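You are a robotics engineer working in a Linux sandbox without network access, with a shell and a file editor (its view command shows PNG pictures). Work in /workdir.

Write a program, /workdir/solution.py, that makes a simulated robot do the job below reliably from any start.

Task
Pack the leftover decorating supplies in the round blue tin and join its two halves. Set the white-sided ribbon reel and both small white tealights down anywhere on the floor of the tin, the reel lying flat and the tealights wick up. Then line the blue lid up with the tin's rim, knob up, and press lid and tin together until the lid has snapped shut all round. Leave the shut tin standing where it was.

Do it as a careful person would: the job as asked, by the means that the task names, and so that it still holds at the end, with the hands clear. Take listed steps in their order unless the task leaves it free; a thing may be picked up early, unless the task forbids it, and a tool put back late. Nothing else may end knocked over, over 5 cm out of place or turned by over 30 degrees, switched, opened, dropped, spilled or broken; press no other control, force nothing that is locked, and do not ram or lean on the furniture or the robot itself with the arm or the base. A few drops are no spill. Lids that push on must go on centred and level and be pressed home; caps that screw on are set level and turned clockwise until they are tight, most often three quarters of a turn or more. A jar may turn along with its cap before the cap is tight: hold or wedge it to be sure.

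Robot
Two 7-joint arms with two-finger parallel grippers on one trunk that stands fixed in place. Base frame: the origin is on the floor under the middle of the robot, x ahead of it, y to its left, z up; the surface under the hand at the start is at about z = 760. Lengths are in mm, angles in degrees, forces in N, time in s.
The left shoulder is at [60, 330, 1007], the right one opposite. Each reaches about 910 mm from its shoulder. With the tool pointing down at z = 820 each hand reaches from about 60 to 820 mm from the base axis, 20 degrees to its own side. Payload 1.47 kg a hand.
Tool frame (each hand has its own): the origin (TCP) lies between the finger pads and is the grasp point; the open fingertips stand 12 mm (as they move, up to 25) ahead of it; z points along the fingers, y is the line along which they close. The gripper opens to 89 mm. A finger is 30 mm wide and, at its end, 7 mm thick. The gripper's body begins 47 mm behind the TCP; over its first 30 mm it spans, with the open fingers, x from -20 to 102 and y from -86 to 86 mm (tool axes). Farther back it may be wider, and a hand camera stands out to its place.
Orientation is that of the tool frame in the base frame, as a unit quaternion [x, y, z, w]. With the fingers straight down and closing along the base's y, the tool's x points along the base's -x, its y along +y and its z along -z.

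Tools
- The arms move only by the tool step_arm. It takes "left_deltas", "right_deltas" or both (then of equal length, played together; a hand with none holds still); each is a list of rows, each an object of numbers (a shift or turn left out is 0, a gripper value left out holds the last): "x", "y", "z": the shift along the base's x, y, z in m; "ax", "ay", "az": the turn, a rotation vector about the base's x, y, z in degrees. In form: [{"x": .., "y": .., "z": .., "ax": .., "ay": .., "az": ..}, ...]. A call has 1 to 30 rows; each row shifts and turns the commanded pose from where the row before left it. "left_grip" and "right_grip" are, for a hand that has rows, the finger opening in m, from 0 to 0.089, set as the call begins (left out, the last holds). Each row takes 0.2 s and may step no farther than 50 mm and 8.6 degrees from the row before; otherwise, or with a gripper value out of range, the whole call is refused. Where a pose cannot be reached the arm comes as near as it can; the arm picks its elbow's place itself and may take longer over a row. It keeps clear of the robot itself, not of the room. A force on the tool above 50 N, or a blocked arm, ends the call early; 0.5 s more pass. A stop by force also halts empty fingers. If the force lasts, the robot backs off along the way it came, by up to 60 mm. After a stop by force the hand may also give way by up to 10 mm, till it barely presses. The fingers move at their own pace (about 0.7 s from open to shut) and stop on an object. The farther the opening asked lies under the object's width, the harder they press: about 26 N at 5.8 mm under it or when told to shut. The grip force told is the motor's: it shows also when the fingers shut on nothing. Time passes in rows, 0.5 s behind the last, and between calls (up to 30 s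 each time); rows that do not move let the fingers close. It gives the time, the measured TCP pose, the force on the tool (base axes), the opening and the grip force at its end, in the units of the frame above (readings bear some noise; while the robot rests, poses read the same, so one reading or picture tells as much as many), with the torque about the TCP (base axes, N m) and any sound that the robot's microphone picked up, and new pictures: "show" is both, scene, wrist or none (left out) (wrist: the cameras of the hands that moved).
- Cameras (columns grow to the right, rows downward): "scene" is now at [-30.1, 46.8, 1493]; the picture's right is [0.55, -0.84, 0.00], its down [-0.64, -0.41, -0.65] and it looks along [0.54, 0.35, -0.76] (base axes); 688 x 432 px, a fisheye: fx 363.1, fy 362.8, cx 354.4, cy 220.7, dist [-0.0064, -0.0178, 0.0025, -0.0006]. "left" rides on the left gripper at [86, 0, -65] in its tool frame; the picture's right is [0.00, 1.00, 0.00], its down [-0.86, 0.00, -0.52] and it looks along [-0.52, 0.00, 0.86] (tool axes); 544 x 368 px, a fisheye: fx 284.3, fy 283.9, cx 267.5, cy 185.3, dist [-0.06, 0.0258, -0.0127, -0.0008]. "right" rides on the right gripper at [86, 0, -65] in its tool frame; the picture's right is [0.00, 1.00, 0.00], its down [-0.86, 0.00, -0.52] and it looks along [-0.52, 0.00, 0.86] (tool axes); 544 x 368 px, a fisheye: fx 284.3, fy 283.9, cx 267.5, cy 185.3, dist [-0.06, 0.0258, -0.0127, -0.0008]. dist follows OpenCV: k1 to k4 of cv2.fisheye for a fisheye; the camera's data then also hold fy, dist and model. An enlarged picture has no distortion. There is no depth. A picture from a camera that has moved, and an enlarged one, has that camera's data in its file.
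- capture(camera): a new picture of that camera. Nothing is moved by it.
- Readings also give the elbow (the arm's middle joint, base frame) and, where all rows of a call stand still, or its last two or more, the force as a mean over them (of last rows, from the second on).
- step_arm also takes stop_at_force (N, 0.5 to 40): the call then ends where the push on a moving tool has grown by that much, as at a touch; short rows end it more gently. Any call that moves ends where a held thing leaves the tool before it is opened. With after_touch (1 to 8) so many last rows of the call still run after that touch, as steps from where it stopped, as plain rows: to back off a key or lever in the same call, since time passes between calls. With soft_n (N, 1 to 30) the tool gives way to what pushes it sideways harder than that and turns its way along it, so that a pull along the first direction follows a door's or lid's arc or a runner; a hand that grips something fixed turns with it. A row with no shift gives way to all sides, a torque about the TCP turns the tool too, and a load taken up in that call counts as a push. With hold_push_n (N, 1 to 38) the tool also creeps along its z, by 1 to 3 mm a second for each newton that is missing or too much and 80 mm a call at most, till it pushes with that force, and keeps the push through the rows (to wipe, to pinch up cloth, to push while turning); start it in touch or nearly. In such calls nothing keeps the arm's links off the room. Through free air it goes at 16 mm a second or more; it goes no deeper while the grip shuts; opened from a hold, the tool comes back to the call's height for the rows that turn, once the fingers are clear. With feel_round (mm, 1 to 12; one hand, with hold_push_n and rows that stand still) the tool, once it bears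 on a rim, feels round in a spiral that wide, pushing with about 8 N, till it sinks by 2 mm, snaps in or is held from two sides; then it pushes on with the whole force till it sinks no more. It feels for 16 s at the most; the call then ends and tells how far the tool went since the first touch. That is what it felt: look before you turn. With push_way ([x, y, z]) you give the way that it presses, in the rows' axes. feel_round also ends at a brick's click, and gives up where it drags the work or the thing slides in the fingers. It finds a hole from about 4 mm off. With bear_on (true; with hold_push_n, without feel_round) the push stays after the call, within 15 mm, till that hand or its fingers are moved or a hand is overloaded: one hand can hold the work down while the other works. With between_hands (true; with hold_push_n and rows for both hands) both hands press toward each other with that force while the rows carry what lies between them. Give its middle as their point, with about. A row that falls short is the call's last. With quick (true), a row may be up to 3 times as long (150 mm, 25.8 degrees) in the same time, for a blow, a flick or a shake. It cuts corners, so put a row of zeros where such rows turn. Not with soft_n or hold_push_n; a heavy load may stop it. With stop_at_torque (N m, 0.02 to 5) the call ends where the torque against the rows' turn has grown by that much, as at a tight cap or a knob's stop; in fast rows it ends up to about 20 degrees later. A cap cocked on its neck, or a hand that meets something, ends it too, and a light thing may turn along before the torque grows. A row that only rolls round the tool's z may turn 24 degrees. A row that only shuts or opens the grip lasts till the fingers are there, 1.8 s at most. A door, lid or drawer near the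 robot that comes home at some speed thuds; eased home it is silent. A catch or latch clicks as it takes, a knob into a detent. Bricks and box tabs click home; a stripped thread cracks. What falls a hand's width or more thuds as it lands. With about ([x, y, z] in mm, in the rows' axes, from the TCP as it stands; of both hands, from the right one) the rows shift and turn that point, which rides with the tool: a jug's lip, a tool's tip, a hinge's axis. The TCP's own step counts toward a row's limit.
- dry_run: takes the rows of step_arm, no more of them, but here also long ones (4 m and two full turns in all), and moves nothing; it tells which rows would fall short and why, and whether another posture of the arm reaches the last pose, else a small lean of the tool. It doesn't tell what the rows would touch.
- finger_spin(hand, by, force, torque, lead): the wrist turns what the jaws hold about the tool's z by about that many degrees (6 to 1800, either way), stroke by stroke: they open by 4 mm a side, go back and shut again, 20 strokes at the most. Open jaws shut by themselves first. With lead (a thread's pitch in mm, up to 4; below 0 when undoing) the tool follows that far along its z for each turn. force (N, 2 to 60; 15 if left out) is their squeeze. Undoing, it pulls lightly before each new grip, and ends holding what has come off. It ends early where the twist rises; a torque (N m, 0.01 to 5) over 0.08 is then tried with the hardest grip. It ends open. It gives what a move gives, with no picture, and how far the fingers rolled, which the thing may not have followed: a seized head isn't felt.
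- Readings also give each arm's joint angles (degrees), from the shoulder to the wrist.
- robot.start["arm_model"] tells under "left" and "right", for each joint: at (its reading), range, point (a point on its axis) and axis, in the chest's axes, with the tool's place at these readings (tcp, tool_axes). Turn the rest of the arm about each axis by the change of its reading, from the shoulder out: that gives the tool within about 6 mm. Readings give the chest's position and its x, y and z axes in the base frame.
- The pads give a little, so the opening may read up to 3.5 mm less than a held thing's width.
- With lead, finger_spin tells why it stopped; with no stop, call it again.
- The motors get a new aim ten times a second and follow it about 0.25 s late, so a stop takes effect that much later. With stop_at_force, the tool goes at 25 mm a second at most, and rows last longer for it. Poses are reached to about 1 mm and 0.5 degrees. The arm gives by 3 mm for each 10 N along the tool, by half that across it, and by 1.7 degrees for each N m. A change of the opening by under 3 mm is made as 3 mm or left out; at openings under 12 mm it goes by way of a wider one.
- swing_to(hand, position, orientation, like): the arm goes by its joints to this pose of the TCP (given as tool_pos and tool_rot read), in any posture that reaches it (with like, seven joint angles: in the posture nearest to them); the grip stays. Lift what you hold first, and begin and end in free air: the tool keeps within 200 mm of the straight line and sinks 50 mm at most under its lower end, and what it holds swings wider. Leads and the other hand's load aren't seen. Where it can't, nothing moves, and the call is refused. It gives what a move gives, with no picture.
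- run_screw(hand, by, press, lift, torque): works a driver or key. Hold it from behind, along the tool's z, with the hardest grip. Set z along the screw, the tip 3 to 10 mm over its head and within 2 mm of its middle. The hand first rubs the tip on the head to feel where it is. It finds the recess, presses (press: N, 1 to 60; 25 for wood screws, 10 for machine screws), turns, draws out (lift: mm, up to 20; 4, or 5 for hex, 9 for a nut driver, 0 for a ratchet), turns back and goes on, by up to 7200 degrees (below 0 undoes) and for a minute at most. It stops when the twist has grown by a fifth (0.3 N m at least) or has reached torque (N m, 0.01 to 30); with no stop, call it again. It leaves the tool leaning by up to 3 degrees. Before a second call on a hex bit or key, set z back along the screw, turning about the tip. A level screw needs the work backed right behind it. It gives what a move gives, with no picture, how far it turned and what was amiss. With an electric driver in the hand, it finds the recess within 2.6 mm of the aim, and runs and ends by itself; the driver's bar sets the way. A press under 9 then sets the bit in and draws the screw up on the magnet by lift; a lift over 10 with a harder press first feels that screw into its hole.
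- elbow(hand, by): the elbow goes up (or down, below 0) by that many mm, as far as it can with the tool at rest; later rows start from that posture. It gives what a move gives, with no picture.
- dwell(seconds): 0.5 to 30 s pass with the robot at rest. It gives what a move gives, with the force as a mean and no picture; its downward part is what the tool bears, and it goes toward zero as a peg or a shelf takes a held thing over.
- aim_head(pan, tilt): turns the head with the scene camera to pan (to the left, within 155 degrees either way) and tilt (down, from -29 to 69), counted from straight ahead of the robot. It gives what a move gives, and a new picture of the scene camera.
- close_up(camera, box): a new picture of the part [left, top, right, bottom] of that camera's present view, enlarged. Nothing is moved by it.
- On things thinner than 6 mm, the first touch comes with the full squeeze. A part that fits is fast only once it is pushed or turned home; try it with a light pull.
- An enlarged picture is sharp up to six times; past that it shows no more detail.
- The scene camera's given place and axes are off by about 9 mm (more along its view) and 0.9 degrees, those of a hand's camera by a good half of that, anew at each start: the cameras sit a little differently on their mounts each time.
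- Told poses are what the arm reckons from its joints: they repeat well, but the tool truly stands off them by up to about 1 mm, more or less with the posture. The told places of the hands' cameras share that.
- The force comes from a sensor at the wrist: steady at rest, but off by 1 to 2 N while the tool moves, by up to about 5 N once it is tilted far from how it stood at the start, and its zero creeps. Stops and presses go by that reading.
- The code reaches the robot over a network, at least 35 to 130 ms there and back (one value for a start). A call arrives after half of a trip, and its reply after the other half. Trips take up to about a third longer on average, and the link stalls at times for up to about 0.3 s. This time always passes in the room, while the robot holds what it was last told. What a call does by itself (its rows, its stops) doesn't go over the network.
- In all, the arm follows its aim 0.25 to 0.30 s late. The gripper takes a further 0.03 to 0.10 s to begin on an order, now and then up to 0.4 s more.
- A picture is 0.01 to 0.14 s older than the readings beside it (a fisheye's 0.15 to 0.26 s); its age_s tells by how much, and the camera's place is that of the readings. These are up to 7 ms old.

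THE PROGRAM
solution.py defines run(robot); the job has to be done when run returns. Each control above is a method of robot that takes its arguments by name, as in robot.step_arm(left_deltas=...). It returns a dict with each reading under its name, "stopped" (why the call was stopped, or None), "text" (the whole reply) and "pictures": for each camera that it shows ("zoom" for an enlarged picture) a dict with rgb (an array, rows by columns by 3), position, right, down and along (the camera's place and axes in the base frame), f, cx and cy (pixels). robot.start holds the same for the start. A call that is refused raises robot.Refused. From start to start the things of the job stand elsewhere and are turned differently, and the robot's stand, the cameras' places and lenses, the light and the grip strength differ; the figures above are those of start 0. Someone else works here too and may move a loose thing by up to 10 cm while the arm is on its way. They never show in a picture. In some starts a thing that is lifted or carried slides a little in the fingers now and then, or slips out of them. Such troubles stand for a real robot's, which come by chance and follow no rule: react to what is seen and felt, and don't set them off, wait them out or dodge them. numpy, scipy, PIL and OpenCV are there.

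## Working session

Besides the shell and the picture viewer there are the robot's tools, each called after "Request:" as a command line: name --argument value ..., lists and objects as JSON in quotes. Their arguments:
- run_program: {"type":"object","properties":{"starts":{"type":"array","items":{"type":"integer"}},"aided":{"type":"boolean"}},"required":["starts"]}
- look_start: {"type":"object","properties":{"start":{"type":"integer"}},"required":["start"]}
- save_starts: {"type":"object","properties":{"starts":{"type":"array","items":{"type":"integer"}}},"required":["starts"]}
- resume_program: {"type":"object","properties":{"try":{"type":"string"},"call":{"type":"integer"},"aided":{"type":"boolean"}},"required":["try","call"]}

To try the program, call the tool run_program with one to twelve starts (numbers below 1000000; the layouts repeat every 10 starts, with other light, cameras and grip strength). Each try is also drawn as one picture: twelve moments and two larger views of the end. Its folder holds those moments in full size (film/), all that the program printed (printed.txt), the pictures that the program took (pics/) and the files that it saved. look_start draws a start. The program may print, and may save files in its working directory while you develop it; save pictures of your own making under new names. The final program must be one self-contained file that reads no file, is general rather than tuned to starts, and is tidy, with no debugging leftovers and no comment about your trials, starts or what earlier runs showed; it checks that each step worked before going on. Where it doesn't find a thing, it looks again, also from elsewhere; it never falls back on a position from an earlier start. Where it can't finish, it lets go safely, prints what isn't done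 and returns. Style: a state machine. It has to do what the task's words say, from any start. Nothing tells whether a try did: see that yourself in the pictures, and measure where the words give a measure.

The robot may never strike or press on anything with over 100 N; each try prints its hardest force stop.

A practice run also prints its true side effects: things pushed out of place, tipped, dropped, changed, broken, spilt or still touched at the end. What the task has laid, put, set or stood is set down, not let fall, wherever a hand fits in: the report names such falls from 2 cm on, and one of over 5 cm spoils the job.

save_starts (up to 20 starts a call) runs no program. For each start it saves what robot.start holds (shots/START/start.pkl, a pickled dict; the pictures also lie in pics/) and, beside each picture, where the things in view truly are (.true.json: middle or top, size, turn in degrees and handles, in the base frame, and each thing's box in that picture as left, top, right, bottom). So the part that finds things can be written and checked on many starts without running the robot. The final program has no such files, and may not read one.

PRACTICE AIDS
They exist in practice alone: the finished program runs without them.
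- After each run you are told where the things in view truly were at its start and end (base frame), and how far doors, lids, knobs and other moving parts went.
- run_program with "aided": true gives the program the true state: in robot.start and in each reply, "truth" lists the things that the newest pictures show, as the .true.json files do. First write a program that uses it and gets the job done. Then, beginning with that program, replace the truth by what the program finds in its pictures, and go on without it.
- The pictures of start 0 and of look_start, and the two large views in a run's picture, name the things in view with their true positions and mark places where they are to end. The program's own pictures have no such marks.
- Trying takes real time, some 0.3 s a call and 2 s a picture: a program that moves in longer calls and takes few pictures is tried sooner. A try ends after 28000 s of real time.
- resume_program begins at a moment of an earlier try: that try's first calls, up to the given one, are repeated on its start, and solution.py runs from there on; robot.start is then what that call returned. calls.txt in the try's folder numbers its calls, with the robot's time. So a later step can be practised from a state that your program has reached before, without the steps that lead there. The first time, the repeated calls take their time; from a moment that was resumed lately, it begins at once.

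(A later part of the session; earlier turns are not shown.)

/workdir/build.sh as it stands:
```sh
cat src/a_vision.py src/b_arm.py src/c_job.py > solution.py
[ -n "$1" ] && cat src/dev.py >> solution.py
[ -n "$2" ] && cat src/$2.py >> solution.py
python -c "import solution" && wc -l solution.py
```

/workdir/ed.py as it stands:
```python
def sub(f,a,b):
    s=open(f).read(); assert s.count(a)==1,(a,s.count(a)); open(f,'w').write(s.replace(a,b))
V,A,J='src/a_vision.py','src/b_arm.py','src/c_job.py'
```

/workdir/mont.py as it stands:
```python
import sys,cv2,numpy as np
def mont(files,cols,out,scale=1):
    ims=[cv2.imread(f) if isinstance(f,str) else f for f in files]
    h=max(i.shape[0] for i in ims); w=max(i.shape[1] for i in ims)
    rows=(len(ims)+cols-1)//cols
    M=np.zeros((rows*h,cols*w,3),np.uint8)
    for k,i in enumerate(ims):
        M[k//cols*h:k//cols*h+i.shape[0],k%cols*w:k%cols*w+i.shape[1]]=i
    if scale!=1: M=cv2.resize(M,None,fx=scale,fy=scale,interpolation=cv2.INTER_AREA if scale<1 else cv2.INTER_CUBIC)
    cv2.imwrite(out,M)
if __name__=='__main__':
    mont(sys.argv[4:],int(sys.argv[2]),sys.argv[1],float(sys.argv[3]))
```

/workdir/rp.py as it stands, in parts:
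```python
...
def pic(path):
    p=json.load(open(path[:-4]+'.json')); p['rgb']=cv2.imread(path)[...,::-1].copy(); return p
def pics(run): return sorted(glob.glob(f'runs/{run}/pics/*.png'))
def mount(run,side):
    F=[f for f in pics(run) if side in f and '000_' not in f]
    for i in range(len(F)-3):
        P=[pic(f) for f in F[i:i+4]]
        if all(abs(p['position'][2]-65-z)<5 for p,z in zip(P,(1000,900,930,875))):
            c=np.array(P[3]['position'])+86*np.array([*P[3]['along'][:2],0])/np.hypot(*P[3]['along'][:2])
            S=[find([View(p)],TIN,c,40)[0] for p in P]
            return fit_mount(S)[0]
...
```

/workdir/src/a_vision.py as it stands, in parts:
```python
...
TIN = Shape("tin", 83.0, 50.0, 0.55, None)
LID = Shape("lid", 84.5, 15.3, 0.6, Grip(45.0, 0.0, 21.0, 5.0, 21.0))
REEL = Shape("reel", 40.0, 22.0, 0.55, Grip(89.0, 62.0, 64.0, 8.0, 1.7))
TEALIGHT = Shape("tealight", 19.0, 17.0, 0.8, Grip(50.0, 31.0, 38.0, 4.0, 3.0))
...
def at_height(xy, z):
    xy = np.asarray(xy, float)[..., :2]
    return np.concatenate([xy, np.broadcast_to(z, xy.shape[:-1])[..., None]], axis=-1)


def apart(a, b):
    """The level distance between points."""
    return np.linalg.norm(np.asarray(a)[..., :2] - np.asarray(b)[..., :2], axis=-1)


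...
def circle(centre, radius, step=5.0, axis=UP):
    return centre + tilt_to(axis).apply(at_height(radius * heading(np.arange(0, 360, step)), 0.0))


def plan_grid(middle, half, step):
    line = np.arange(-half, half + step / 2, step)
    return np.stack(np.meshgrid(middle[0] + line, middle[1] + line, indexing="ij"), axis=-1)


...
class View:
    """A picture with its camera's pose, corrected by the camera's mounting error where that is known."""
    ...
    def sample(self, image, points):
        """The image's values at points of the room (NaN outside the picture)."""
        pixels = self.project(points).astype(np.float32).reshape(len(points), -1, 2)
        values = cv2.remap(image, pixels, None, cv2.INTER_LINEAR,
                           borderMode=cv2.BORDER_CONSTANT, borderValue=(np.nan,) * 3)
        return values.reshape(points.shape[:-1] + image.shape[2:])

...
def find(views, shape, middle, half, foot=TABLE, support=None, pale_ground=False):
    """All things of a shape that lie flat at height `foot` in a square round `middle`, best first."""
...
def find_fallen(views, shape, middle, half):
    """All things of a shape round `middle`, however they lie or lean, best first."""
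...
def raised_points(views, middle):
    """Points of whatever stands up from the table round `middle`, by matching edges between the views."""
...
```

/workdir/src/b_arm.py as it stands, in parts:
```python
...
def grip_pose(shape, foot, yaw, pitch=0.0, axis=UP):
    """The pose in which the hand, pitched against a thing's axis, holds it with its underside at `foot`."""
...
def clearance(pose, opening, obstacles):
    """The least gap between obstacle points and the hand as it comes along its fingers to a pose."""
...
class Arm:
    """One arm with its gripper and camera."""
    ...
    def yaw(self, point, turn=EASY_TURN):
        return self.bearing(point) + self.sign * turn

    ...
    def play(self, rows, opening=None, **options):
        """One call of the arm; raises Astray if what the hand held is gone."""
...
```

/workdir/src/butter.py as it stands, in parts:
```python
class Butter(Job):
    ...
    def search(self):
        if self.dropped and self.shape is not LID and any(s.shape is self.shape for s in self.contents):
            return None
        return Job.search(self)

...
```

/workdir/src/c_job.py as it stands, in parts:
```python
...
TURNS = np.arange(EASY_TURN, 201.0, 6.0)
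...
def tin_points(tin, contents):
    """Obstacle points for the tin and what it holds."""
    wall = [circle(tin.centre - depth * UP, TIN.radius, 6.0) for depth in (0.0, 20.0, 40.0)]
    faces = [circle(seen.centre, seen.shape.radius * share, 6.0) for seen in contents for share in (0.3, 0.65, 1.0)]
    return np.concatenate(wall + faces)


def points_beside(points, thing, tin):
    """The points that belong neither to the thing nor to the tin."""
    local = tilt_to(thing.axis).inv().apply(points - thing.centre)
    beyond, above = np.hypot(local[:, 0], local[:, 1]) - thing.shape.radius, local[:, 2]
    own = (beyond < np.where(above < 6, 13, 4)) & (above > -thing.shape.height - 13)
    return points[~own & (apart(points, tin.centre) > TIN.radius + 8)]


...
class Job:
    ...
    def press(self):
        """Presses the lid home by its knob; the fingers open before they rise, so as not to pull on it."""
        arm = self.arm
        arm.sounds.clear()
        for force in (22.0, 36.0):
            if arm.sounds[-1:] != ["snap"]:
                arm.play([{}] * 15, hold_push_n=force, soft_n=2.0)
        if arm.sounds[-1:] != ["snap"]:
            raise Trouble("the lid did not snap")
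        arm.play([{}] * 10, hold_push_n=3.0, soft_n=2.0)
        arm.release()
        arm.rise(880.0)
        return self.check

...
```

```bash
cd /workdir && python rp.py 022_start0 "[66,67,68,69,119,120,121,122,61,62]" 3 0.75; ls runs/022_start0/pics | tr '\n' ' '; sed -n 50,68p runs/022_start0/log.txt | cut -c1-120
```

```text
000_left.json 000_left.png 000_right.json 000_right.png 000_scene.json 000_scene.png 003_scene.json 003_scene.png 005_right.json 005_right.png 009_right.json 009_right.png 011_right.json 011_right.png 014_right.json 014_right.png 019_left.json 019_left.png 022_left.json 022_left.png 024_left.json 024_left.png 027_left.json 027_left.png 030_left.json 030_left.png 032_left.json 032_left.png 035_left.json 035_left.png 038_scene.json 038_scene.png 040_left.json 040_left.png 042_left.json 042_left.png 045_left.json 045_left.png 047_left.json 047_left.png 049_left.json 049_left.png 053_left.json 053_left.png 066_left.json 066_left.png 069_left.json 069_left.png 071_left.json 071_left.png 073_left.json 073_left.png 076_left.json 076_left.png 079_left.json 079_left.png 081_left.json 081_left.png 088_left.json 088_left.png 090_left.json 090_left.png 092_left.json 092_left.png 094_left.json 094_left.png 097_left.json 097_left.png 099_left.json 099_left.png 101_left.json 101_left.png 104_left.json 104_left.png 106_left.json 106_left.png 108_left.json 108_left.png 110_left.json 110_left.png 113_left.json 113_left.png 115_left.json 115_left.png 117_left.json 117_left.png 123_left.json 123_left.png 126_left.json 126_left.png 128_left.json 128_left.png 131_scene.json 131_scene.png 133_left.json 133_left.png 135_left.json 135_left.png 137_left.json 137_left.png 139_left.json 139_left.png 142_left.json 142_left.png 145_left.json 145_left.png 154_left.json 154_left.png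 162_left.json 162_left.png 164_left.json 164_left.png 166_left.json 166_left.png 50 98.8 carry_over<set_down<_run_code l [476.1, 166.0, 845.4] F[0.0, 0.1, -0.2] w88.7 g0.1
51 100.4 rise<let_go<recover l [476.2, 165.8, 930.0] F[0.1, 0.0, 0.1] w88.7 g0.1
52 101.7 move<look_round<retrieve l [420.7, 187.3, 929.0] F[-0.1, 0.7, 0.2] w88.7 g0.0
53 102.5 look<look_round<retrieve l [420.9, 187.5, 928.7] F[-0.1, 0.3, 0.1] w88.7 g0.0 || reel[469, 184, 771] ight[534, 
54 103.6 move<look_round<retrieve l [474.0, 215.8, 931.3] F[0.2, 0.3, 0.1] w88.7 g0.1
55 104.5 look<look_round<retrieve l [473.3, 215.7, 931.0] F[0.5, 0.4, -0.3] w88.7 g0.0 || reel[469, 184, 771] ight[534, 
56 105.7 move<look_round<retrieve l [494.8, 157.9, 929.1] F[-0.2, 0.3, 0.2] w88.7 g0.0
57 106.5 look<look_round<retrieve l [495.0, 158.0, 929.4] F[-0.3, 0.3, 0.5] w88.7 g0.0 || reel[469, 184, 771] ight[534, 
58 107.8 move<look_round<retrieve l [440.6, 132.1, 930.1] F[0.4, 0.1, 0.0] w88.7 g0.1
59 108.6 look<look_round<retrieve l [440.8, 132.3, 930.1] F[0.2, 0.2, -0.1] w88.7 g0.1 || reel[469, 184, 771] ight[534, 
60 111.9 move<retrieve l [476.5, 165.6, 944.1] F[0.3, 0.0, -0.1] w88.7 g0.1
61 112.7 look<retrieve<_run_code l [476.6, 165.7, 944.3] F[0.4, 0.0, 0.4] w88.7 g0.0 || reel[469, 184, 771] ight[534, 46
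62 114.8 move<retrieve l [475.6, 165.2, 945.0] F[-0.4, 0.5, -0.4] w88.7 g0.1
63 115.7 look<retrieve<_run_code l [475.7, 165.6, 945.3] F[-0.3, 0.5, 0.0] w88.7 g0.0 || reel[469, 184, 771] ight[534, 4
64 117.8 move<retrieve l [476.8, 166.6, 945.3] F[0.0, -0.3, -0.2] w88.7 g0.0
65 118.6 look<retrieve<_run_code l [476.8, 166.6, 945.3] F[0.2, -0.2, -0.1] w88.7 g0.1 || reel[469, 184, 771] ight[534, 
66 129.9 move<pick l [468.7, 183.3, 890.1] F[0.6, 0.1, -0.1] w88.7 g0.2
67 133.8 feel<pick l [469.3, 185.2, 822.0] F[0.1, 0.6, 1.1] w88.7 g0.6 STOP the force on the tool changed 
68 135.7 rise<let_go<recover l [468.4, 184.9, 930.3] F[0.2, 0.0, -0.3] w88.7 g0.0
```

View /workdir/runs/022_start0/film.png

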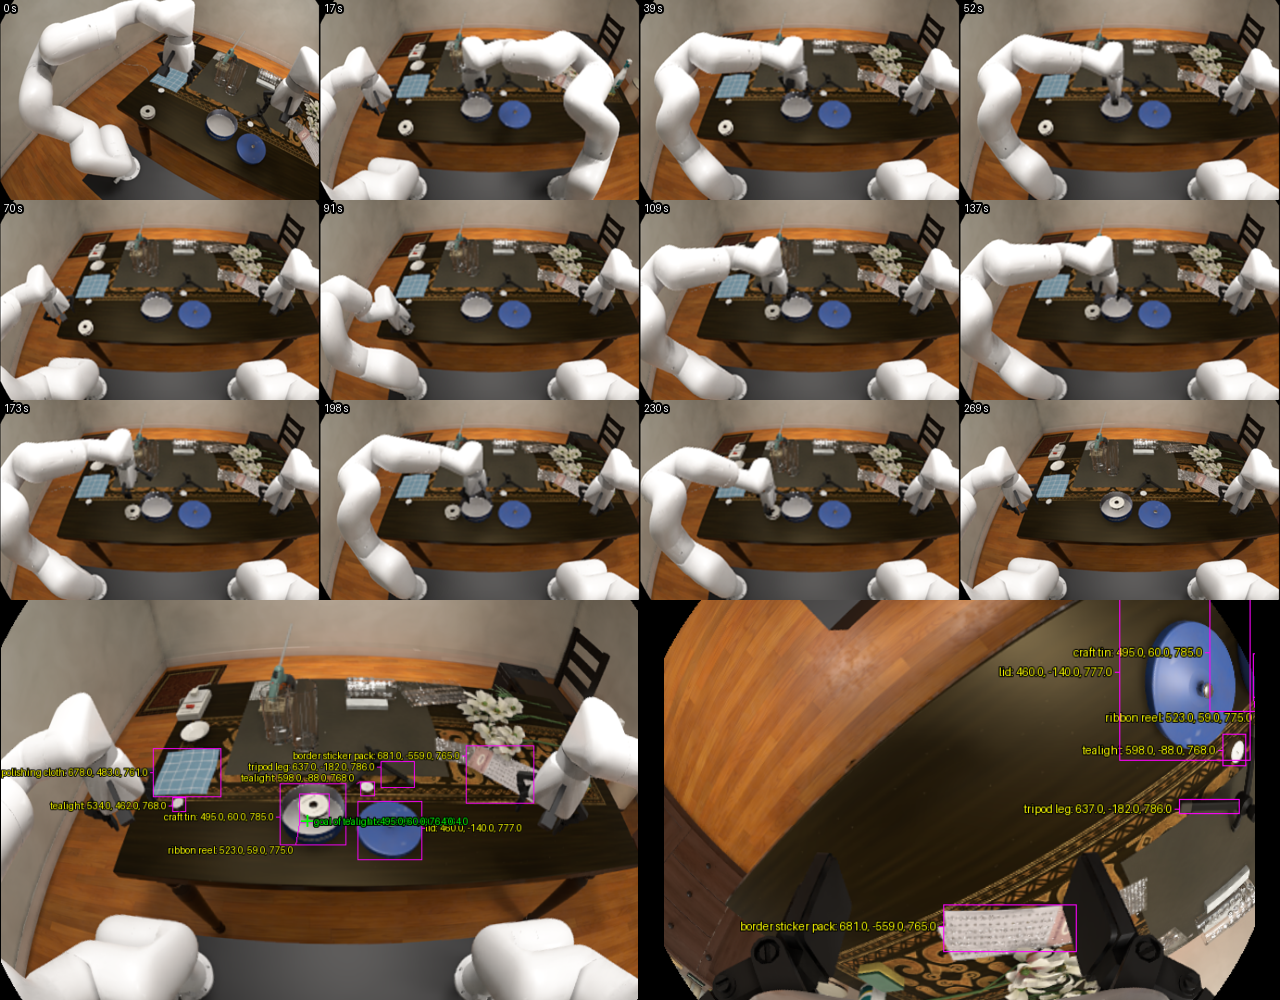

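```bash
cd /workdir && cat > t1.py <<'EOF'
from rp import *
import types
run='022_start0'
m=mount(run,'left')
V=[View(pic(f'runs/{run}/pics/{n:03d}_left.png'),m) for n in (66,69,71,73,76,79,81)]
th=find_fallen(V,REEL,np.array([476,166,800.]),110)[0]
tin=find([View(pic(f'runs/{run}/pics/035_left.png'),m)],TIN,np.array([495,60.]),30)[0]
P=points_beside(raised_points(V[:4],th.centre),th,tin)
T=tin_points(tin,[])
print(th.centre,th.axis,len(P))
arm=Arm.__new__(Arm); arm.sign=1; arm.shoulder=np.array([60,330,1007.])
for turn in TURNS[::2]:
    p=grip_pose(REEL,th.foot,arm.yaw(th.foot,turn),0,th.axis)
    print(turn,round(p[3]),round(clearance(p,89,P),1),round(clearance(p,89,T),1))
im=np.nan_to_num(V[0].sample(V[0].rgb,at_height(plan_grid(th.centre,140,.4),770)))[...,::-1].astype(np.uint8).copy()
for p in P:
    q=(p[:2]-th.centre[:2]+140)/.4
    c=cv2.applyColorMap(np.uint8([[min(255,(p[2]-760)*2)]]),cv2.COLORMAP_JET)[0,0].tolist()
    cv2.circle(im,(int(q[1]),int(q[0])),2,c,-1)
cv2.imwrite('v/a.png',im)
EOF
python t1.py
```

```text
[469.28977491 184.35265187 781.38910427] [-0.00482776  0.00116032  0.99998767] 63
20.0 0 2.0 -9.0
32.0 12 8.1 -8.4
44.0 24 -0.4 -7.6
56.0 36 -7.2 -5.4
68.0 48 -8.6 -1.3
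80.0 60 -8.7 4.2
92.0 72 -7.1 13.4
104.0 84 -9.0 20.2
116.0 96 -7.7 22.8
128.0 108 -8.4 22.6
140.0 120 -6.0 19.6
152.0 132 -8.8 12.5
164.0 144 -8.8 2.9
176.0 156 -8.5 -2.7
188.0 168 -7.0 -6.8
200.0 180 2.0 -9.0
```

View /workdir/v/a.png

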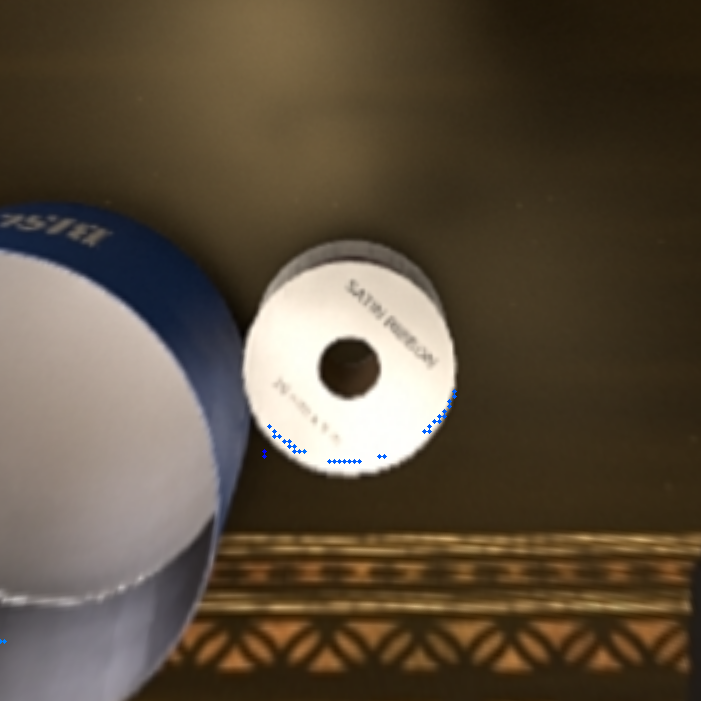

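```bash
cd /workdir && cat > t2.py <<'EOF'
from rp import *
import re,pickle
from multiprocessing import Pool
def one(run):
    L=[l for l in open(f'runs/{run}/log.txt') if ' look<' in l]
    F=[f for f in pics(run) if ('left' in f or 'right' in f) and '000_' not in f]
    if len(L)!=len(F): return []
    M={}; out=[]; i=0
    while i<len(L)-3:
        if all('look_round' in l for l in L[i:i+4]):
            side='left' if 'left' in F[i] else 'right'
            if side not in M: M[side]=mount(run,side)
            V=[View(pic(f),M[side]) for f in F[i:i+4]]
            at=np.array(eval(re.search(r' [lr] (\[.*?\])',L[i+2]).group(1)))
            T=[(n,np.array(eval(c),float)) for n,c in re.findall(r'(reel|ight|lid)(\[.*?\])(?!T)',L[i+2].split('||')[1])]
            n,c=min(T,key=lambda t:apart(t[1],at))
            shape=dict(reel=REEL,ight=TEALIGHT,lid=LID)[n]
            f=find(V[-1:],shape,c,4.,support=.5)
            if f and apart(c,at)<70:
                P=raised_points(V,c)
                out.append((run,n,apart(P,f[0].centre)-shape.radius,P[:,2]-f[0].centre[2]))
            i+=4
        else: i+=1
    return out
runs=[os.path.basename(r) for r in sorted(glob.glob('runs/01[689]*')+glob.glob('runs/02[12]*'))]
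R=sum(Pool(2).map(one,runs),[])
pickle.dump(R,open('ph.pkl','wb'))
for n in ('reel','ight'):
    H=0;k=0
    for r,m,b,a in R:
        if m==n: H=H+(np.histogram2d(a,b,[np.arange(-18,31,3),np.arange(0,25,2)])[0]>0); k+=1
    print(n,k); print('   ',np.arange(0,24,2))
    for a,h in list(zip(np.arange(-18,31,3),H))[::-1]: print('%3d'%a,' '.join('%2d'%x for x in h))
EOF
time python t2.py
```

```text
multiprocessing.pool.RemoteTraceback: 
"""
Traceback (most recent call last):
  File "/workdir/t2.py", line 15, in one
    T=[(n,np.array(eval(c),float)) for n,c in re.findall(r'(reel|ight|lid)(\[.*?\])(?!T)',L[i+2].split('||')[1])]
                   ~~~~^^^
  File "<string>", line 1
    [586, -85, 768]T180  tin[495, 60, 785]
                   ^^^^
SyntaxError: invalid syntax
"""

The above exception was the direct cause of the following exception:

Traceback (most recent call last):
  File "/workdir/t2.py", line 26, in <module>
    R=sum(Pool(2).map(one,runs),[])
          ~~~~~~~~~~~^^^^^^^^^^
  File "<string>", line 1
    [586, -85, 768]T180  tin[495, 60, 785]
                   ^^^^
SyntaxError: invalid syntax

real	0m31.209s
user	0m58.672s
sys	0m0.411s
```

```bash
cd /workdir && sed -i 's/(\\\[\.\*?\\\])(?!T)/(\\[[^]]*\\])/' t2.py && grep -n "findall" t2.py && time python t2.py
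```

```text
15:            T=[(n,np.array(eval(c),float)) for n,c in re.findall(r'(reel|ight|lid)(\[[^]]*\])',L[i+2].split('||')[1])]
reel 15
    [ 0  2  4  6  8 10 12 14 16 18 20 22]
 27  0  0  2  3  3  3  3  3  3  3  3  3
 24  1  2  2  3  3  3  3  3  3  3  3  3
 21  0  1  2  2  2  2  2  2  2  2  1  2
 18  0  1  1  1  0  0  0  0  0  0  0  0
 15  0  0  0  0  0  0  0  0  0  0  0  0
 12  0  0  0  0  0  0  0  0  0  0  0  0
  9  8  5  1  0  0  0  0  0  0  0  0  0
  6 14 14 10  0  0  0  0  0  0  0  0  0
  3 15 15 15  9  0  0  0  0  0  0  0  0
  0 15 15 15 15  6  0  0  0  0  0  0  0
 -3 15 15 15 15 12  1  0  0  0  0  0  0
 -6 15 15 15 15 13  0  0  1  0  0  0  0
 -9 15 14 15 14  8  0  1  1  1  0  0  0
-12  5  9 14 12  7  0  0  0  0  0  0  1
-15  0  4  9  7  2  0  0  0  0  0  1  1
-18  0  0  0  0  0  0  0  0  0  0  0  0
ight 14
    [ 0  2  4  6  8 10 12 14 16 18 20 22]
 27  0  0  0  1  1  1  1  1  1  1  1  1
 24  0  0  0  0  1  1  1  1  1  2  1  1
 21  0  0  0  1  1  0  1  1  1  1  1  1
 18  0  1  0  1  2  0  3  2  1  1  1  1
 15  0  1  1  2  2  2  3  3  3  2  2  2
 12  0  0  1  2  2  2  2  2  2  2  2  2
  9  3  1  1  2  1  3  3  2  2  2  2  2
  6  5  4  1  1  2  2  3  3  3  3  3  3
  3 11 12 12 10  3  2  3  3  2  3  3  3
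  0 14 14 12 10  3  0  0  0  1  1  1  1
 -3 13 13 13  9  5  0  0  0  0  0  0  2
 -6 14 12 11  5  0  0  0  0  0  0  0  1
 -9  8  5  2  1  0  0  0  0  0  0  0  1
-12  0  0  0  0  0  0  0  0  0  0  0  0
-15  0  0  0  0  0  0  0  0  0  0  0  0
-18  0  0  0  0  0  0  0  0  0  0  0  0
real	0m42.931s
user	1m12.979s
sys	0m0.458s
```

```bash
cd /workdir && python - <<'EOF'
from ed import *
sub(J,"beyond < np.where(above < 6, 13, 4)","beyond < np.clip(13 - above / 2, 4, 13)")
EOF
sed -i 's/^SCEN = .*/SCEN = [(LID, 0, 165)]/' src/butter.py && sh build.sh dev butter
```

```text
1120 solution.py
```

Request:
run_program --starts '[1,4,7,9]' --aided true

```text
start 1: the program ran to its end; ended at 414 s after 226 calls; force stops 0; side effects: none; picture: runs/023_start1/film.png
truly, at the start (base frame, mm): ribbon reel middle [332.0, 281.0, 771.0], turned -90.0 degrees; craft tin top [456.0, 97.0, 764.0], turned 1.0 degrees; tealight middle [516.0, 331.0, 768.0], turned -102.0 degrees; tealight middle [585.0, -82.0, 768.0], turned 106.0 degrees; craft tin middle [456.0, 97.0, 785.0], turned 1.0 degrees; lid middle [460.0, -140.0, 777.0], turned -90.0 degrees; table tripod middle [664.0, -116.0, 827.0], turned 8.0 degrees; tripod leg middle [621.0, -59.0, 786.0], turned to -0.0 degrees (shut 0.0, open 62.0); tripod leg middle [637.0, -182.0, 786.0], turned to -0.0 degrees (shut 0.0, open 62.0); tripod leg middle [736.0, -106.0, 786.0], turned to -0.0 degrees (shut 0.0, open 62.0); polishing cloth middle [678.0, 483.0, 761.0], its own corners [[571.0, 580.0, 761.0], [579.0, 382.0, 761.0], [778.0, 390.0, 761.0], [770.0, 587.0, 761.0]], 100% lying open; tall vase middle [794.0, 97.0, 873.0], turned -90.0 degrees
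truly, at the end (base frame, mm): ribbon reel middle [332.0, 281.0, 771.0], turned -90.0 degrees; craft tin top [455.0, 96.0, 764.0], turned 1.0 degrees; tealight middle [516.0, 331.0, 768.0], turned -102.0 degrees; tealight middle [585.0, -82.0, 768.0], turned 106.0 degrees; craft tin middle [455.0, 96.0, 785.0], turned 1.0 degrees; lid middle [455.0, 96.0, 813.0], turned -72.0 degrees; polishing cloth middle [678.0, 483.0, 761.0], its own corners [[571.0, 580.0, 761.0], [579.0, 382.0, 761.0], [778.0, 390.0, 761.0], [770.0, 587.0, 761.0]], 100% lying open; tripod leg middle [637.0, -182.0, 786.0], turned to -0.0 degrees (shut 0.0, open 62.0); border sticker pack middle [681.0, -559.0, 765.0], turned -126.0 degrees
truly, parts that move: tripod leg turns from 0 (shut) to 62 (open) degrees: -0 at the start, -0 to -0 on the way, -0 at the end; tripod leg turns from 0 (shut) to 62 (open) degrees: -0 at the start, -0 to -0 on the way, -0 at the end; tripod leg turns from 0 (shut) to 62 (open) degrees: -0 at the start, -0 to -0 on the way, -0 at the end; tripod leg turns from 0 (shut) to 62 (open) degrees: -0 at the start, -0 to -0 on the way, -0 at the end
took the lid at [ 460. -140.]
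DROP lid d 144 r 145
line_up: the lid slipped out of the fingers
the lid lies at [456. -32. 788.], tilted by 19 degrees
took the lid at [456. -32.]
took the lid at [ 460. -139.]
line_up: the lid has shifted in the fingers
took the lid at [ 460. -139.]
line_up: the lid has shifted in the fingers
took the lid at [ 461. -139.]
line_up: the lid slipped out of the fingers
the lid lies at [ 461. -139.  760.], tilted by 0 degrees
took the lid at [ 461. -139.]
Done: the reel and both tealights are in the tin, and its lid has snapped shut.

start 4: the program ran to its end; ended at 366 s after 199 calls; force stops 0; side effects: none; picture: runs/023_start4/film.png
truly, at the start (base frame, mm): ribbon reel middle [441.0, 322.0, 771.0], turned 176.0 degrees; craft tin top [563.0, 24.0, 764.0], turned 63.0 degrees; tealight middle [600.0, 249.0, 768.0], turned 177.0 degrees; tealight middle [728.0, 36.0, 768.0], turned -86.0 degrees; craft tin middle [563.0, 24.0, 785.0], turned 63.0 degrees; lid middle [560.0, -190.0, 777.0], turned -90.0 degrees; tripod leg middle [737.0, -232.0, 786.0], turned to -0.0 degrees (shut 0.0, open 62.0); table tripod middle [764.0, -166.0, 827.0], turned 8.0 degrees; tripod leg middle [721.0, -109.0, 786.0], turned to -0.0 degrees (shut 0.0, open 62.0); tripod leg middle [836.0, -156.0, 786.0], turned to -0.0 degrees (shut 0.0, open 62.0)
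truly, at the end (base frame, mm): ribbon reel middle [441.0, 322.0, 771.0], turned 176.0 degrees; craft tin top [563.0, 24.0, 764.0], turned 63.0 degrees; tealight middle [600.0, 249.0, 768.0], turned 177.0 degrees; tealight middle [728.0, 36.0, 768.0], turned -86.0 degrees; craft tin middle [563.0, 24.0, 785.0], turned 63.0 degrees
truly, parts that move: tripod leg turns from 0 (shut) to 62 (open) degrees: -0 at the start, -0 to -0 on the way, -0 at the end; tripod leg turns from 0 (shut) to 62 (open) degrees: -0 at the start, -0 to -0 on the way, -0 at the end; tripod leg turns from 0 (shut) to 62 (open) degrees: -0 at the start, -0 to -0 on the way, -0 at the end
took the lid at [ 560. -190.]
DROP lid d 58 r 58
line_up: the lid slipped out of the fingers
the lid lies at [564. -69. 791.], tilted by 21 degrees
took the lid at [564. -69.]
took the lid at [ 560. -190.]
line_up: the lid has shifted in the fingers
took the lid at [ 560. -192.]
line_up: the lid slipped out of the fingers
the lid lies at [ 560. -192.  759.], tilted by 1 degrees
took the lid at [ 560. -192.]
Done: the reel and both tealights are in the tin, and its lid has snapped shut.

start 7: the program ran to its end; ended at 239 s after 127 calls; force stops 0; side effects: none; picture: runs/023_start7/film.png
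truly, at the start (base frame, mm): ribbon reel middle [485.0, 347.0, 771.0], turned -173.0 degrees; craft tin top [508.0, 22.0, 764.0], turned 2.0 degrees; tealight middle [599.0, 220.0, 768.0], turned -88.0 degrees; tealight middle [670.0, -50.0, 768.0], turned -90.0 degrees; craft tin middle [508.0, 22.0, 785.0], turned 2.0 degrees; lid middle [510.0, -190.0, 777.0], turned -90.0 degrees; tripod leg middle [671.0, -109.0, 786.0], turned to -0.0 degrees (shut 0.0, open 62.0); table tripod middle [714.0, -166.0, 827.0], turned 8.0 degrees; tripod leg middle [687.0, -232.0, 786.0], turned to -0.0 degrees (shut 0.0, open 62.0)
truly, at the end (base frame, mm): ribbon reel middle [485.0, 347.0, 771.0], turned -173.0 degrees; craft tin top [506.0, 21.0, 764.0], turned 2.0 degrees; tealight middle [599.0, 220.0, 768.0], turned -88.0 degrees; tealight middle [670.0, -50.0, 768.0], turned -90.0 degrees; craft tin middle [506.0, 21.0, 785.0], turned 2.0 degrees
truly, parts that move: tripod leg turns from 0 (shut) to 62 (open) degrees: -0 at the start, -0 to -0 on the way, -0 at the end; tripod leg turns from 0 (shut) to 62 (open) degrees: -0 at the start, -0 to -0 on the way, -0 at the end; tripod leg turns from 0 (shut) to 62 (open) degrees: -0 at the start, -0 to -0 on the way, -0 at the end
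took the lid at [ 510. -190.]
line_up: the lid slipped out of the fingers
the lid lies at [ 511. -190.  759.], tilted by 1 degrees
took the lid at [ 511. -190.]
line_up: the lid has shifted in the fingers
took the lid at [ 510. -190.]
Done: the reel and both tealights are in the tin, and its lid has snapped shut.

start 9: the program ran to its end; ended at 225 s after 122 calls; force stops 0; side effects: none; picture: runs/023_start9/film.png
truly, at the start (base frame, mm): ribbon reel middle [359.0, 168.0, 771.0], turned 91.0 degrees; craft tin top [412.0, -18.0, 764.0], turned 106.0 degrees; tealight middle [475.0, 298.0, 768.0], turned 169.0 degrees; tealight middle [599.0, 79.0, 768.0], turned 12.0 degrees; craft tin middle [412.0, -18.0, 785.0], turned 106.0 degrees; lid middle [460.0, -240.0, 777.0], turned -90.0 degrees; tripod leg middle [621.0, -159.0, 786.0], turned to -0.0 degrees (shut 0.0, open 62.0); table tripod middle [664.0, -216.0, 827.0], turned 8.0 degrees; tripod leg middle [637.0, -282.0, 786.0], turned to -0.0 degrees (shut 0.0, open 62.0); polishing cloth middle [678.0, 383.0, 761.0], its own corners [[571.0, 480.0, 761.0], [579.0, 282.0, 761.0], [778.0, 290.0, 761.0], [770.0, 487.0, 761.0]], 100% lying open; tripod leg middle [736.0, -206.0, 786.0], turned to -0.0 degrees (shut 0.0, open 62.0)
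truly, at the end (base frame, mm): ribbon reel middle [359.0, 168.0, 771.0], turned 91.0 degrees; craft tin top [410.0, -20.0, 764.0], turned 106.0 degrees; tealight middle [475.0, 298.0, 768.0], turned 169.0 degrees; tealight middle [599.0, 79.0, 768.0], turned 12.0 degrees; craft tin middle [410.0, -20.0, 785.0], turned 106.0 degrees; tripod leg middle [637.0, -282.0, 786.0], turned to -0.0 degrees (shut 0.0, open 62.0); polishing cloth middle [678.0, 383.0, 761.0], its own corners [[571.0, 480.0, 761.0], [579.0, 282.0, 761.0], [778.0, 290.0, 761.0], [770.0, 487.0, 761.0]], 100% lying open; table tripod middle [664.0, -216.0, 827.0], turned 8.0 degrees; tripod leg middle [621.0, -159.0, 786.0], turned to -0.0 degrees (shut 0.0, open 62.0)
truly, parts that move: tripod leg turns from 0 (shut) to 62 (open) degrees: -0 at the start, -0 to -0 on the way, -0 at the end; tripod leg turns from 0 (shut) to 62 (open) degrees: -0 at the start, -0 to -0 on the way, -0 at the end; tripod leg turns from 0 (shut) to 62 (open) degrees: -0 at the start, -0 to -0 on the way, -0 at the end; tripod leg turns from 0 (shut) to 62 (open) degrees: -0 at the start, -0 to -0 on the way, -0 at the end
took the lid at [ 459. -241.]
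DROP lid d 155 r 156
line_up: the lid slipped out of the fingers
the lid lies at [ 444. -168.  785.], tilted by 17 degrees
took the lid at [ 444. -168.]
took the lid at [ 458. -242.]
Done: the reel and both tealights are in the tin, and its lid has snapped shut.
```

```bash
cd /workdir && for s in 1 4 7; do echo == $s; grep  "grasp<\|carry_over\|line_up\|put_back\|dwell\|press" runs/023_start$s/log.txt | sed 's/||.*lid/|| lid/' | cut -c1-170 | grep -v "set_fingers<release\|release<put"; done
```

```text
== 1
48 99.4 set_fingers<grasp<pick r [460.1, -139.8, 806.3] F[-0.7, -0.5, 0.8] w20.8 g28.1
49 100.4 grasp<pick<_run_code r [460.3, -139.9, 806.3] F[0.3, 0.3, 0.2] w20.8 g28.3
50 101.8 rise<carry_over<line_up r [459.7, -140.4, 868.9] F[-0.1, 0.1, -1.1] w20.8 g28.4
51 103.4 move<carry_over<line_up r [459.1, -46.8, 869.3] F[0.0, 0.1, -0.7] w20.8 g27.5
52 105.2 carry_over<line_up<_run_code r [458.1, -27.3, 869.2] F[-0.1, 0.0, 0.1] w88.4 g0.0
71 144.3 set_fingers<grasp<pick r [456.3, -47.5, 831.1] F[-0.1, -0.4, 0.4] w20.8 g27.3
72 145.3 grasp<pick<_run_code r [456.3, -47.5, 831.2] F[-0.2, -0.2, 0.3] w20.8 g28.5
73 146.8 rise<carry_over<carry_over r [456.8, -68.0, 893.8] F[0.0, 0.0, -0.9] w20.8 g28.1
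74 148.2 move<carry_over<carry_over r [460.3, -140.8, 869.3] F[-0.2, 0.0, -0.7] w20.8 g28.5
75 151.6 feel<lower<put_back r [459.8, -138.2, 815.4] F[0.0, 0.2, -0.7] w20.8 g27.6
76 153.8 feel<lower<put_back r [460.0, -139.4, 809.9] F[-0.2, 0.1, -0.7] w20.8 g28.2 STOP the force on the tool changed 
106 204.6 set_fingers<grasp<pick r [459.9, -138.1, 806.0] F[0.1, -0.1, 0.6] w20.8 g27.5
107 205.6 grasp<pick<_run_code r [459.9, -138.1, 806.0] F[-0.1, 0.0, 0.4] w20.8 g28.3
108 207.0 rise<carry_over<carry_over r [460.3, -139.2, 869.4] F[0.1, 0.0, -0.8] w20.8 g28.1
109 210.0 move<carry_over<carry_over r [455.9, 97.6, 868.9] F[-0.1, -0.3, -0.7] w20.8 g27.4
110 210.8 move<line_up r [455.4, 97.9, 867.3] F[-0.2, -0.1, -0.7] w20.8 g28.5
111 211.6 look<line_up<_run_code r [455.4, 97.9, 867.6] F[-0.1, 0.0, -0.7] w20.8 g27.7 || lid[456, 98, 836]T4
112 214.6 move<carry_over<carry_over r [459.8, -138.7, 868.6] F[-0.4, 0.4, -0.9] w20.8 g28.1
113 218.2 feel<lower<put_back r [460.8, -138.5, 818.1] F[-0.2, 0.2, -0.7] w20.8 g27.5 STOP the force on the tool changed 
144 271.3 set_fingers<grasp<pick r [459.9, -139.6, 806.2] F[-0.4, 0.1, 0.3] w20.8 g27.4
145 272.3 grasp<pick<_run_code r [459.9, -139.7, 806.1] F[0.2, 0.0, 0.3] w20.8 g27.5
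146 273.6 rise<carry_over<carry_over r [460.0, -140.3, 869.7] F[0.0, 0.1, -0.9] w20.8 g27.8
147 276.6 move<carry_over<carry_over r [457.2, 97.8, 869.2] F[0.1, 0.0, -0.8] w20.8 g28.1
148 277.4 move<carry_over<carry_over r [455.1, 97.1, 868.7] F[0.0, -0.3, -0.7] w20.8 g28.1
149 278.2 move<line_up r [456.8, 96.9, 867.4] F[0.1, 0.0, -0.7] w20.8 g28.0
150 279.1 look<line_up<_run_code r [456.7, 97.0, 867.7] F[0.1, -0.1, -0.7] w20.8 g27.7 || lid[457, 97, 837]T3
151 282.2 move<carry_over<carry_over r [459.8, -139.2, 868.2] F[-0.1, 0.1, -0.8] w20.8 g28.1
152 285.6 feel<lower<put_back r [460.2, -138.7, 816.8] F[-0.1, 0.0, -0.7] w20.8 g27.9
153 287.4 feel<lower<put_back r [460.5, -138.7, 811.3] F[0.2, -0.3, 0.2] w20.8 g28.2 STOP the force on the tool changed 
183 338.3 set_fingers<grasp<pick r [460.5, -138.1, 806.4] F[-0.2, -0.3, 0.5] w20.8 g27.1
184 339.4 grasp<pick<_run_code r [460.5, -138.1, 806.4] F[-0.3, -0.6, 0.5] w20.8 g28.1
185 340.6 rise<carry_over<carry_over r [460.0, -138.8, 866.9] F[-0.1, -0.1, 0.4] w0.0 g21.1 STOP the held thing left the tool; 
186 342.0 rise<carry_over<carry_over
206 381.5 set_fingers<grasp<pick r [460.8, -140.1, 806.8] F[0.1, -0.2, 0.4] w20.8 g27.8
207 382.5 grasp<pick<_run_code r [460.8, -140.1, 806.8] F[-0.3, -0.5, 0.5] w20.8 g27.8
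208 384.7 rise<carry_over<carry_over r [460.6, -140.4, 870.0] F[-0.2, -0.3, -0.8] w20.8 g27.7
209 388.5 move<carry_over<carry_over r [455.9, 97.4, 869.6] F[0.0, -0.2, -0.5] w20.8 g27.5
210 389.3 move<line_up r [455.8, 96.5, 868.5] F[-0.3, -0.2, -0.5] w20.8 g28.4
211 390.1 look<line_up<_run_code r [456.1, 96.2, 868.4] F[-0.2, -0.2, -0.6] w20.8 g27.9 || lid[456, 97, 839]T1
212 391.1 move<line_up r [457.3, 96.5, 860.7] F[-0.3, -0.4, -0.7] w20.8 g28.1
213 391.9 move<line_up r [456.1, 96.8, 860.4] F[-0.1, -0.2, -0.6] w20.8 g28.2
214 392.7 move<line_up r [457.3, 95.3, 861.8] F[-0.1, -0.1, -0.4] w20.8 g27.9
215 393.5 move<line_up r [456.2, 96.1, 860.1] F[-0.3, -0.3, -0.5] w20.8 g27.7
216 394.3 move<line_up r [456.7, 96.9, 861.5] F[-0.1, -0.3, -0.6] w20.8 g28.2
217 398.7 feel<line_up r [456.5, 96.4, 844.0] F[-1.1, -0.6, 0.5] w20.8 g27.5 STOP the force on the tool changed 
218 402.2 press<_run_code<_run_module_as_main r [456.4, 96.7, 842.7] F[-1.1, -0.9, 20.8] w20.8 g28.0 HEARD snap
219 404.9 press<_run_code<_run_module_as_main r [455.1, 95.1, 842.7] F[1.3, 1.5, 3.1] w20.8 g27.9
221 407.7 release<press<_run_code r [455.2, 95.1, 842.7] F[-0.2, -0.3, 0.6] w44.9 g0.1
222 408.8 rise<press r [454.2, 92.9, 877.3] F[-0.1, -0.2, 0.4] w44.9 g0.1
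== 4
48 96.8 set_fingers<grasp<pick r [560.0, -189.6, 805.9] F[-0.3, 0.0, 0.0] w21.3 g27.4
49 97.8 grasp<pick<_run_code r [560.1, -189.7, 805.9] F[-0.1, -0.1, 0.2] w21.3 g27.9
50 99.2 rise<carry_over<line_up r [559.5, -189.5, 869.1] F[-0.1, 0.0, -1.2] w21.3 g28.2
51 101.5 move<carry_over<line_up r [563.1, -33.7, 869.2] F[0.1, -0.1, -0.9] w21.3 g27.9
52 103.3 carry_over<line_up<_run_code r [562.5, -13.7, 869.1] F[0.2, -0.1, 0.1] w88.8 g0.2
85 165.2 set_fingers<grasp<pick r [564.5, -85.4, 833.5] F[-0.5, 1.3, 1.8] w20.8 g27.3
86 166.3 grasp<pick<_run_code r [564.5, -85.4, 833.5] F[-0.8, 1.2, 1.4] w20.8 g28.0
87 167.7 rise<carry_over<carry_over r [564.7, -109.6, 896.1] F[-0.5, 1.0, 0.4] w20.8 g28.0
88 169.4 move<carry_over<carry_over r [559.9, -190.3, 868.9] F[-0.1, 0.1, -1.0] w20.8 g27.9
89 172.8 feel<lower<put_back r [559.8, -190.4, 815.3] F[0.1, -0.1, -0.8] w20.8 g28.2
90 175.5 feel<lower<put_back r [559.6, -189.7, 805.3] F[0.3, 0.4, 0.7] w20.8 g27.5 STOP the force on the tool changed 
120 225.8 set_fingers<grasp<pick r [560.4, -190.1, 806.9] F[-0.1, -0.1, 2.8] w21.3 g28.0
121 226.9 grasp<pick<_run_code r [560.4, -190.1, 806.8] F[0.2, 0.0, 2.7] w21.3 g27.9
122 228.3 rise<carry_over<carry_over r [559.7, -190.1, 869.7] F[0.0, 0.1, -1.0] w21.3 g28.0
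123 231.2 move<carry_over<carry_over r [563.8, 25.0, 869.5] F[0.1, 0.1, -0.7] w21.3 g28.0
124 232.0 move<line_up r [562.4, 23.9, 867.8] F[0.0, -0.1, -0.9] w21.3 g27.6
125 232.8 look<line_up<_run_code r [562.6, 24.0, 867.9] F[-0.1, 0.1, -0.9] w21.3 g28.5 || lid[563, 23, 836]T3
126 235.7 move<carry_over<carry_over r [560.7, -191.5, 869.6] F[-0.2, -0.2, -1.0] w21.3 g28.0
127 236.5 move<carry_over<carry_over r [559.3, -188.7, 868.8] F[0.1, -0.1, -0.9] w21.3 g27.6
128 237.4 move<carry_over<carry_over r [560.6, -190.2, 868.5] F[-0.2, 0.0, -0.9] w21.3 g27.6
129 240.8 feel<lower<put_back r [560.7, -190.7, 817.0] F[0.3, 0.0, -0.5] w21.3 g27.9
130 242.6 feel<lower<put_back r [560.5, -190.8, 811.7] F[-0.3, -0.4, -1.0] w21.3 g27.6 STOP the force on the tool changed 
160 293.5 set_fingers<grasp<pick r [559.7, -191.6, 805.8] F[-0.1, 0.0, 0.3] w20.8 g28.3
161 294.6 grasp<pick<_run_code r [559.7, -191.5, 805.8] F[-0.4, 0.1, 0.2] w20.8 g27.6
162 295.9 rise<carry_over<carry_over r [559.4, -191.8, 864.6] F[-0.1, -0.1, -0.3] w0.0 g20.0 STOP the held thing left the tool; 
163 297.3 rise<carry_over<carry_over
183 336.9 set_fingers<grasp<pick r [559.3, -190.7, 804.7] F[0.4, 0.0, 0.2] w20.0 g28.1
184 337.9 grasp<pick<_run_code r [559.3, -190.7, 804.7] F[0.1, 0.3, 0.3] w20.0 g27.8
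185 339.3 rise<carry_over<carry_over r [558.7, -192.5, 869.8] F[-0.1, -0.1, -1.2] w20.0 g27.8
186 342.2 move<carry_over<carry_over r [563.7, 25.3, 867.4] F[-0.1, 0.3, -0.7] w20.0 g28.2
187 343.0 move<line_up r [562.4, 24.2, 866.0] F[0.2, 0.0, -0.8] w20.0 g28.2
188 343.8 look<line_up<_run_code r [562.5, 24.2, 866.1] F[0.1, 0.0, -0.9] w20.0 g27.9 || lid[563, 24, 838]T1
189 344.9 move<line_up r [563.3, 25.2, 858.2] F[-0.1, 0.3, -0.8] w20.0 g28.1
190 349.2 feel<line_up r [563.3, 24.8, 842.3] F[-0.9, -0.9, 0.6] w20.0 g27.8 STOP the force on the tool changed 
191 352.9 press<_run_code<_run_module_as_main r [563.8, 24.9, 840.4] F[-1.8, -1.3, 21.7] w20.0 g28.2 HEARD snap
192 355.5 press<_run_code<_run_module_as_main r [561.7, 23.2, 839.7] F[2.1, 1.7, 2.8] w20.0 g27.8
194 358.6 release<press<_run_code r [561.8, 23.2, 839.8] F[0.1, -0.1, 0.1] w45.1 g0.0
195 359.8 rise<press r [560.0, 22.1, 877.2] F[-0.3, 0.0, 0.0] w45.1 g0.2
== 7
48 96.3 set_fingers<grasp<pick r [510.4, -189.7, 806.2] F[-0.1, 0.2, 0.1] w21.3 g27.7
49 97.5 grasp<pick<_run_code r [510.3, -189.9, 806.2] F[-0.5, -0.1, 0.8] w21.3 g27.6
50 99.0 rise<carry_over<line_up r [510.4, -189.7, 868.7] F[0.0, 0.0, -0.2] w0.0 g20.5 STOP the held thing left the tool; 
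51 100.4 rise<carry_over<line_up
71 139.8 set_fingers<grasp<pick r [509.6, -190.0, 804.7] F[-0.4, 0.6, 0.5] w20.4 g28.0
72 140.8 grasp<pick<_run_code r [509.6, -190.1, 804.8] F[-0.3, -0.1, 0.1] w20.4 g27.9
73 142.3 rise<carry_over<carry_over r [509.1, -190.6, 869.8] F[0.0, 0.0, -1.0] w20.4 g28.0
74 145.1 move<carry_over<carry_over r [509.7, 22.6, 867.9] F[-0.1, 0.1, -0.8] w20.4 g28.1
75 146.0 move<line_up r [509.4, 23.5, 865.8] F[-0.2, -0.1, -1.0] w20.4 g28.1
76 146.8 look<line_up<_run_code r [509.4, 23.4, 865.9] F[-0.2, 0.1, -0.8] w20.4 g28.1 || lid[510, 22, 837]T4
77 147.8 rise<carry_over<carry_over r [509.2, 23.3, 870.0] F[-0.2, 0.0, -1.0] w20.4 g27.9
78 150.6 move<carry_over<carry_over r [510.2, -189.7, 868.6] F[-0.3, 0.1, -1.0] w20.4 g27.7
79 154.1 feel<lower<put_back r [510.2, -188.9, 815.4] F[-0.2, 0.2, -0.8] w20.4 g27.8
80 155.8 feel<lower<put_back r [510.4, -189.7, 811.5] F[-0.3, 0.1, 0.5] w20.4 g27.9 STOP the force on the tool changed 
110 206.9 set_fingers<grasp<pick r [510.2, -190.8, 806.1] F[-0.5, 0.4, 0.1] w20.4 g28.0
111 208.0 grasp<pick<_run_code r [510.3, -190.8, 806.0] F[-0.2, 0.2, 0.2] w20.4 g27.9
112 209.8 rise<carry_over<carry_over r [510.5, -191.6, 910.8] F[-0.3, 0.1, -0.9] w20.4 g27.4
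113 212.7 move<carry_over<carry_over r [510.3, 23.2, 911.2] F[-0.2, -0.1, -1.0] w20.4 g27.4
114 213.6 move<carry_over<carry_over r [509.2, 23.5, 911.0] F[-0.5, 0.0, -0.7] w20.4 g28.0
115 215.2 move<line_up r [509.1, 22.3, 866.7] F[-0.6, 0.0, -0.8] w20.4 g28.1
116 216.1 look<line_up<_run_code r [508.8, 22.5, 866.9] F[-0.5, 0.0, -0.8] w20.4 g28.0 || lid[509, 22, 838]T1
117 217.2 move<line_up r [507.8, 23.2, 860.1] F[-0.5, 0.0, -0.7] w20.4 g27.8
118 221.8 feel<line_up r [508.1, 22.9, 843.4] F[-0.4, -0.3, 0.6] w20.4 g27.2 STOP the force on the tool changed 
119 225.5 press<_run_code<_run_module_as_main r [508.1, 22.5, 842.0] F[-1.1, -1.1, 21.3] w20.4 g27.6 HEARD snap
120 228.1 press<_run_code<_run_module_as_main r [505.6, 20.5, 841.3] F[1.8, 1.9, 1.7] w20.4 g27.5
122 230.8 release<press<_run_code r [504.9, 20.0, 839.4] F[-0.5, -0.1, 0.0] w45.1 g0.0
123 232.1 rise<press r [504.9, 19.9, 880.2] F[-0.7, -0.5, -0.2] w45.1 g0.1
```

```bash
cd /workdir && python - <<'EOF'
from ed import *
sub(J,"arm.play([{}] * 10, hold_push_n=3.0, soft_n=2.0)","arm.play([{}] * 10, hold_push_n=3.0)")
EOF
sed -i 's/^SCEN = .*/SCEN = [(LID, 0, 20)]/' src/butter.py && sh build.sh dev butter
```

```text
1120 solution.py
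```

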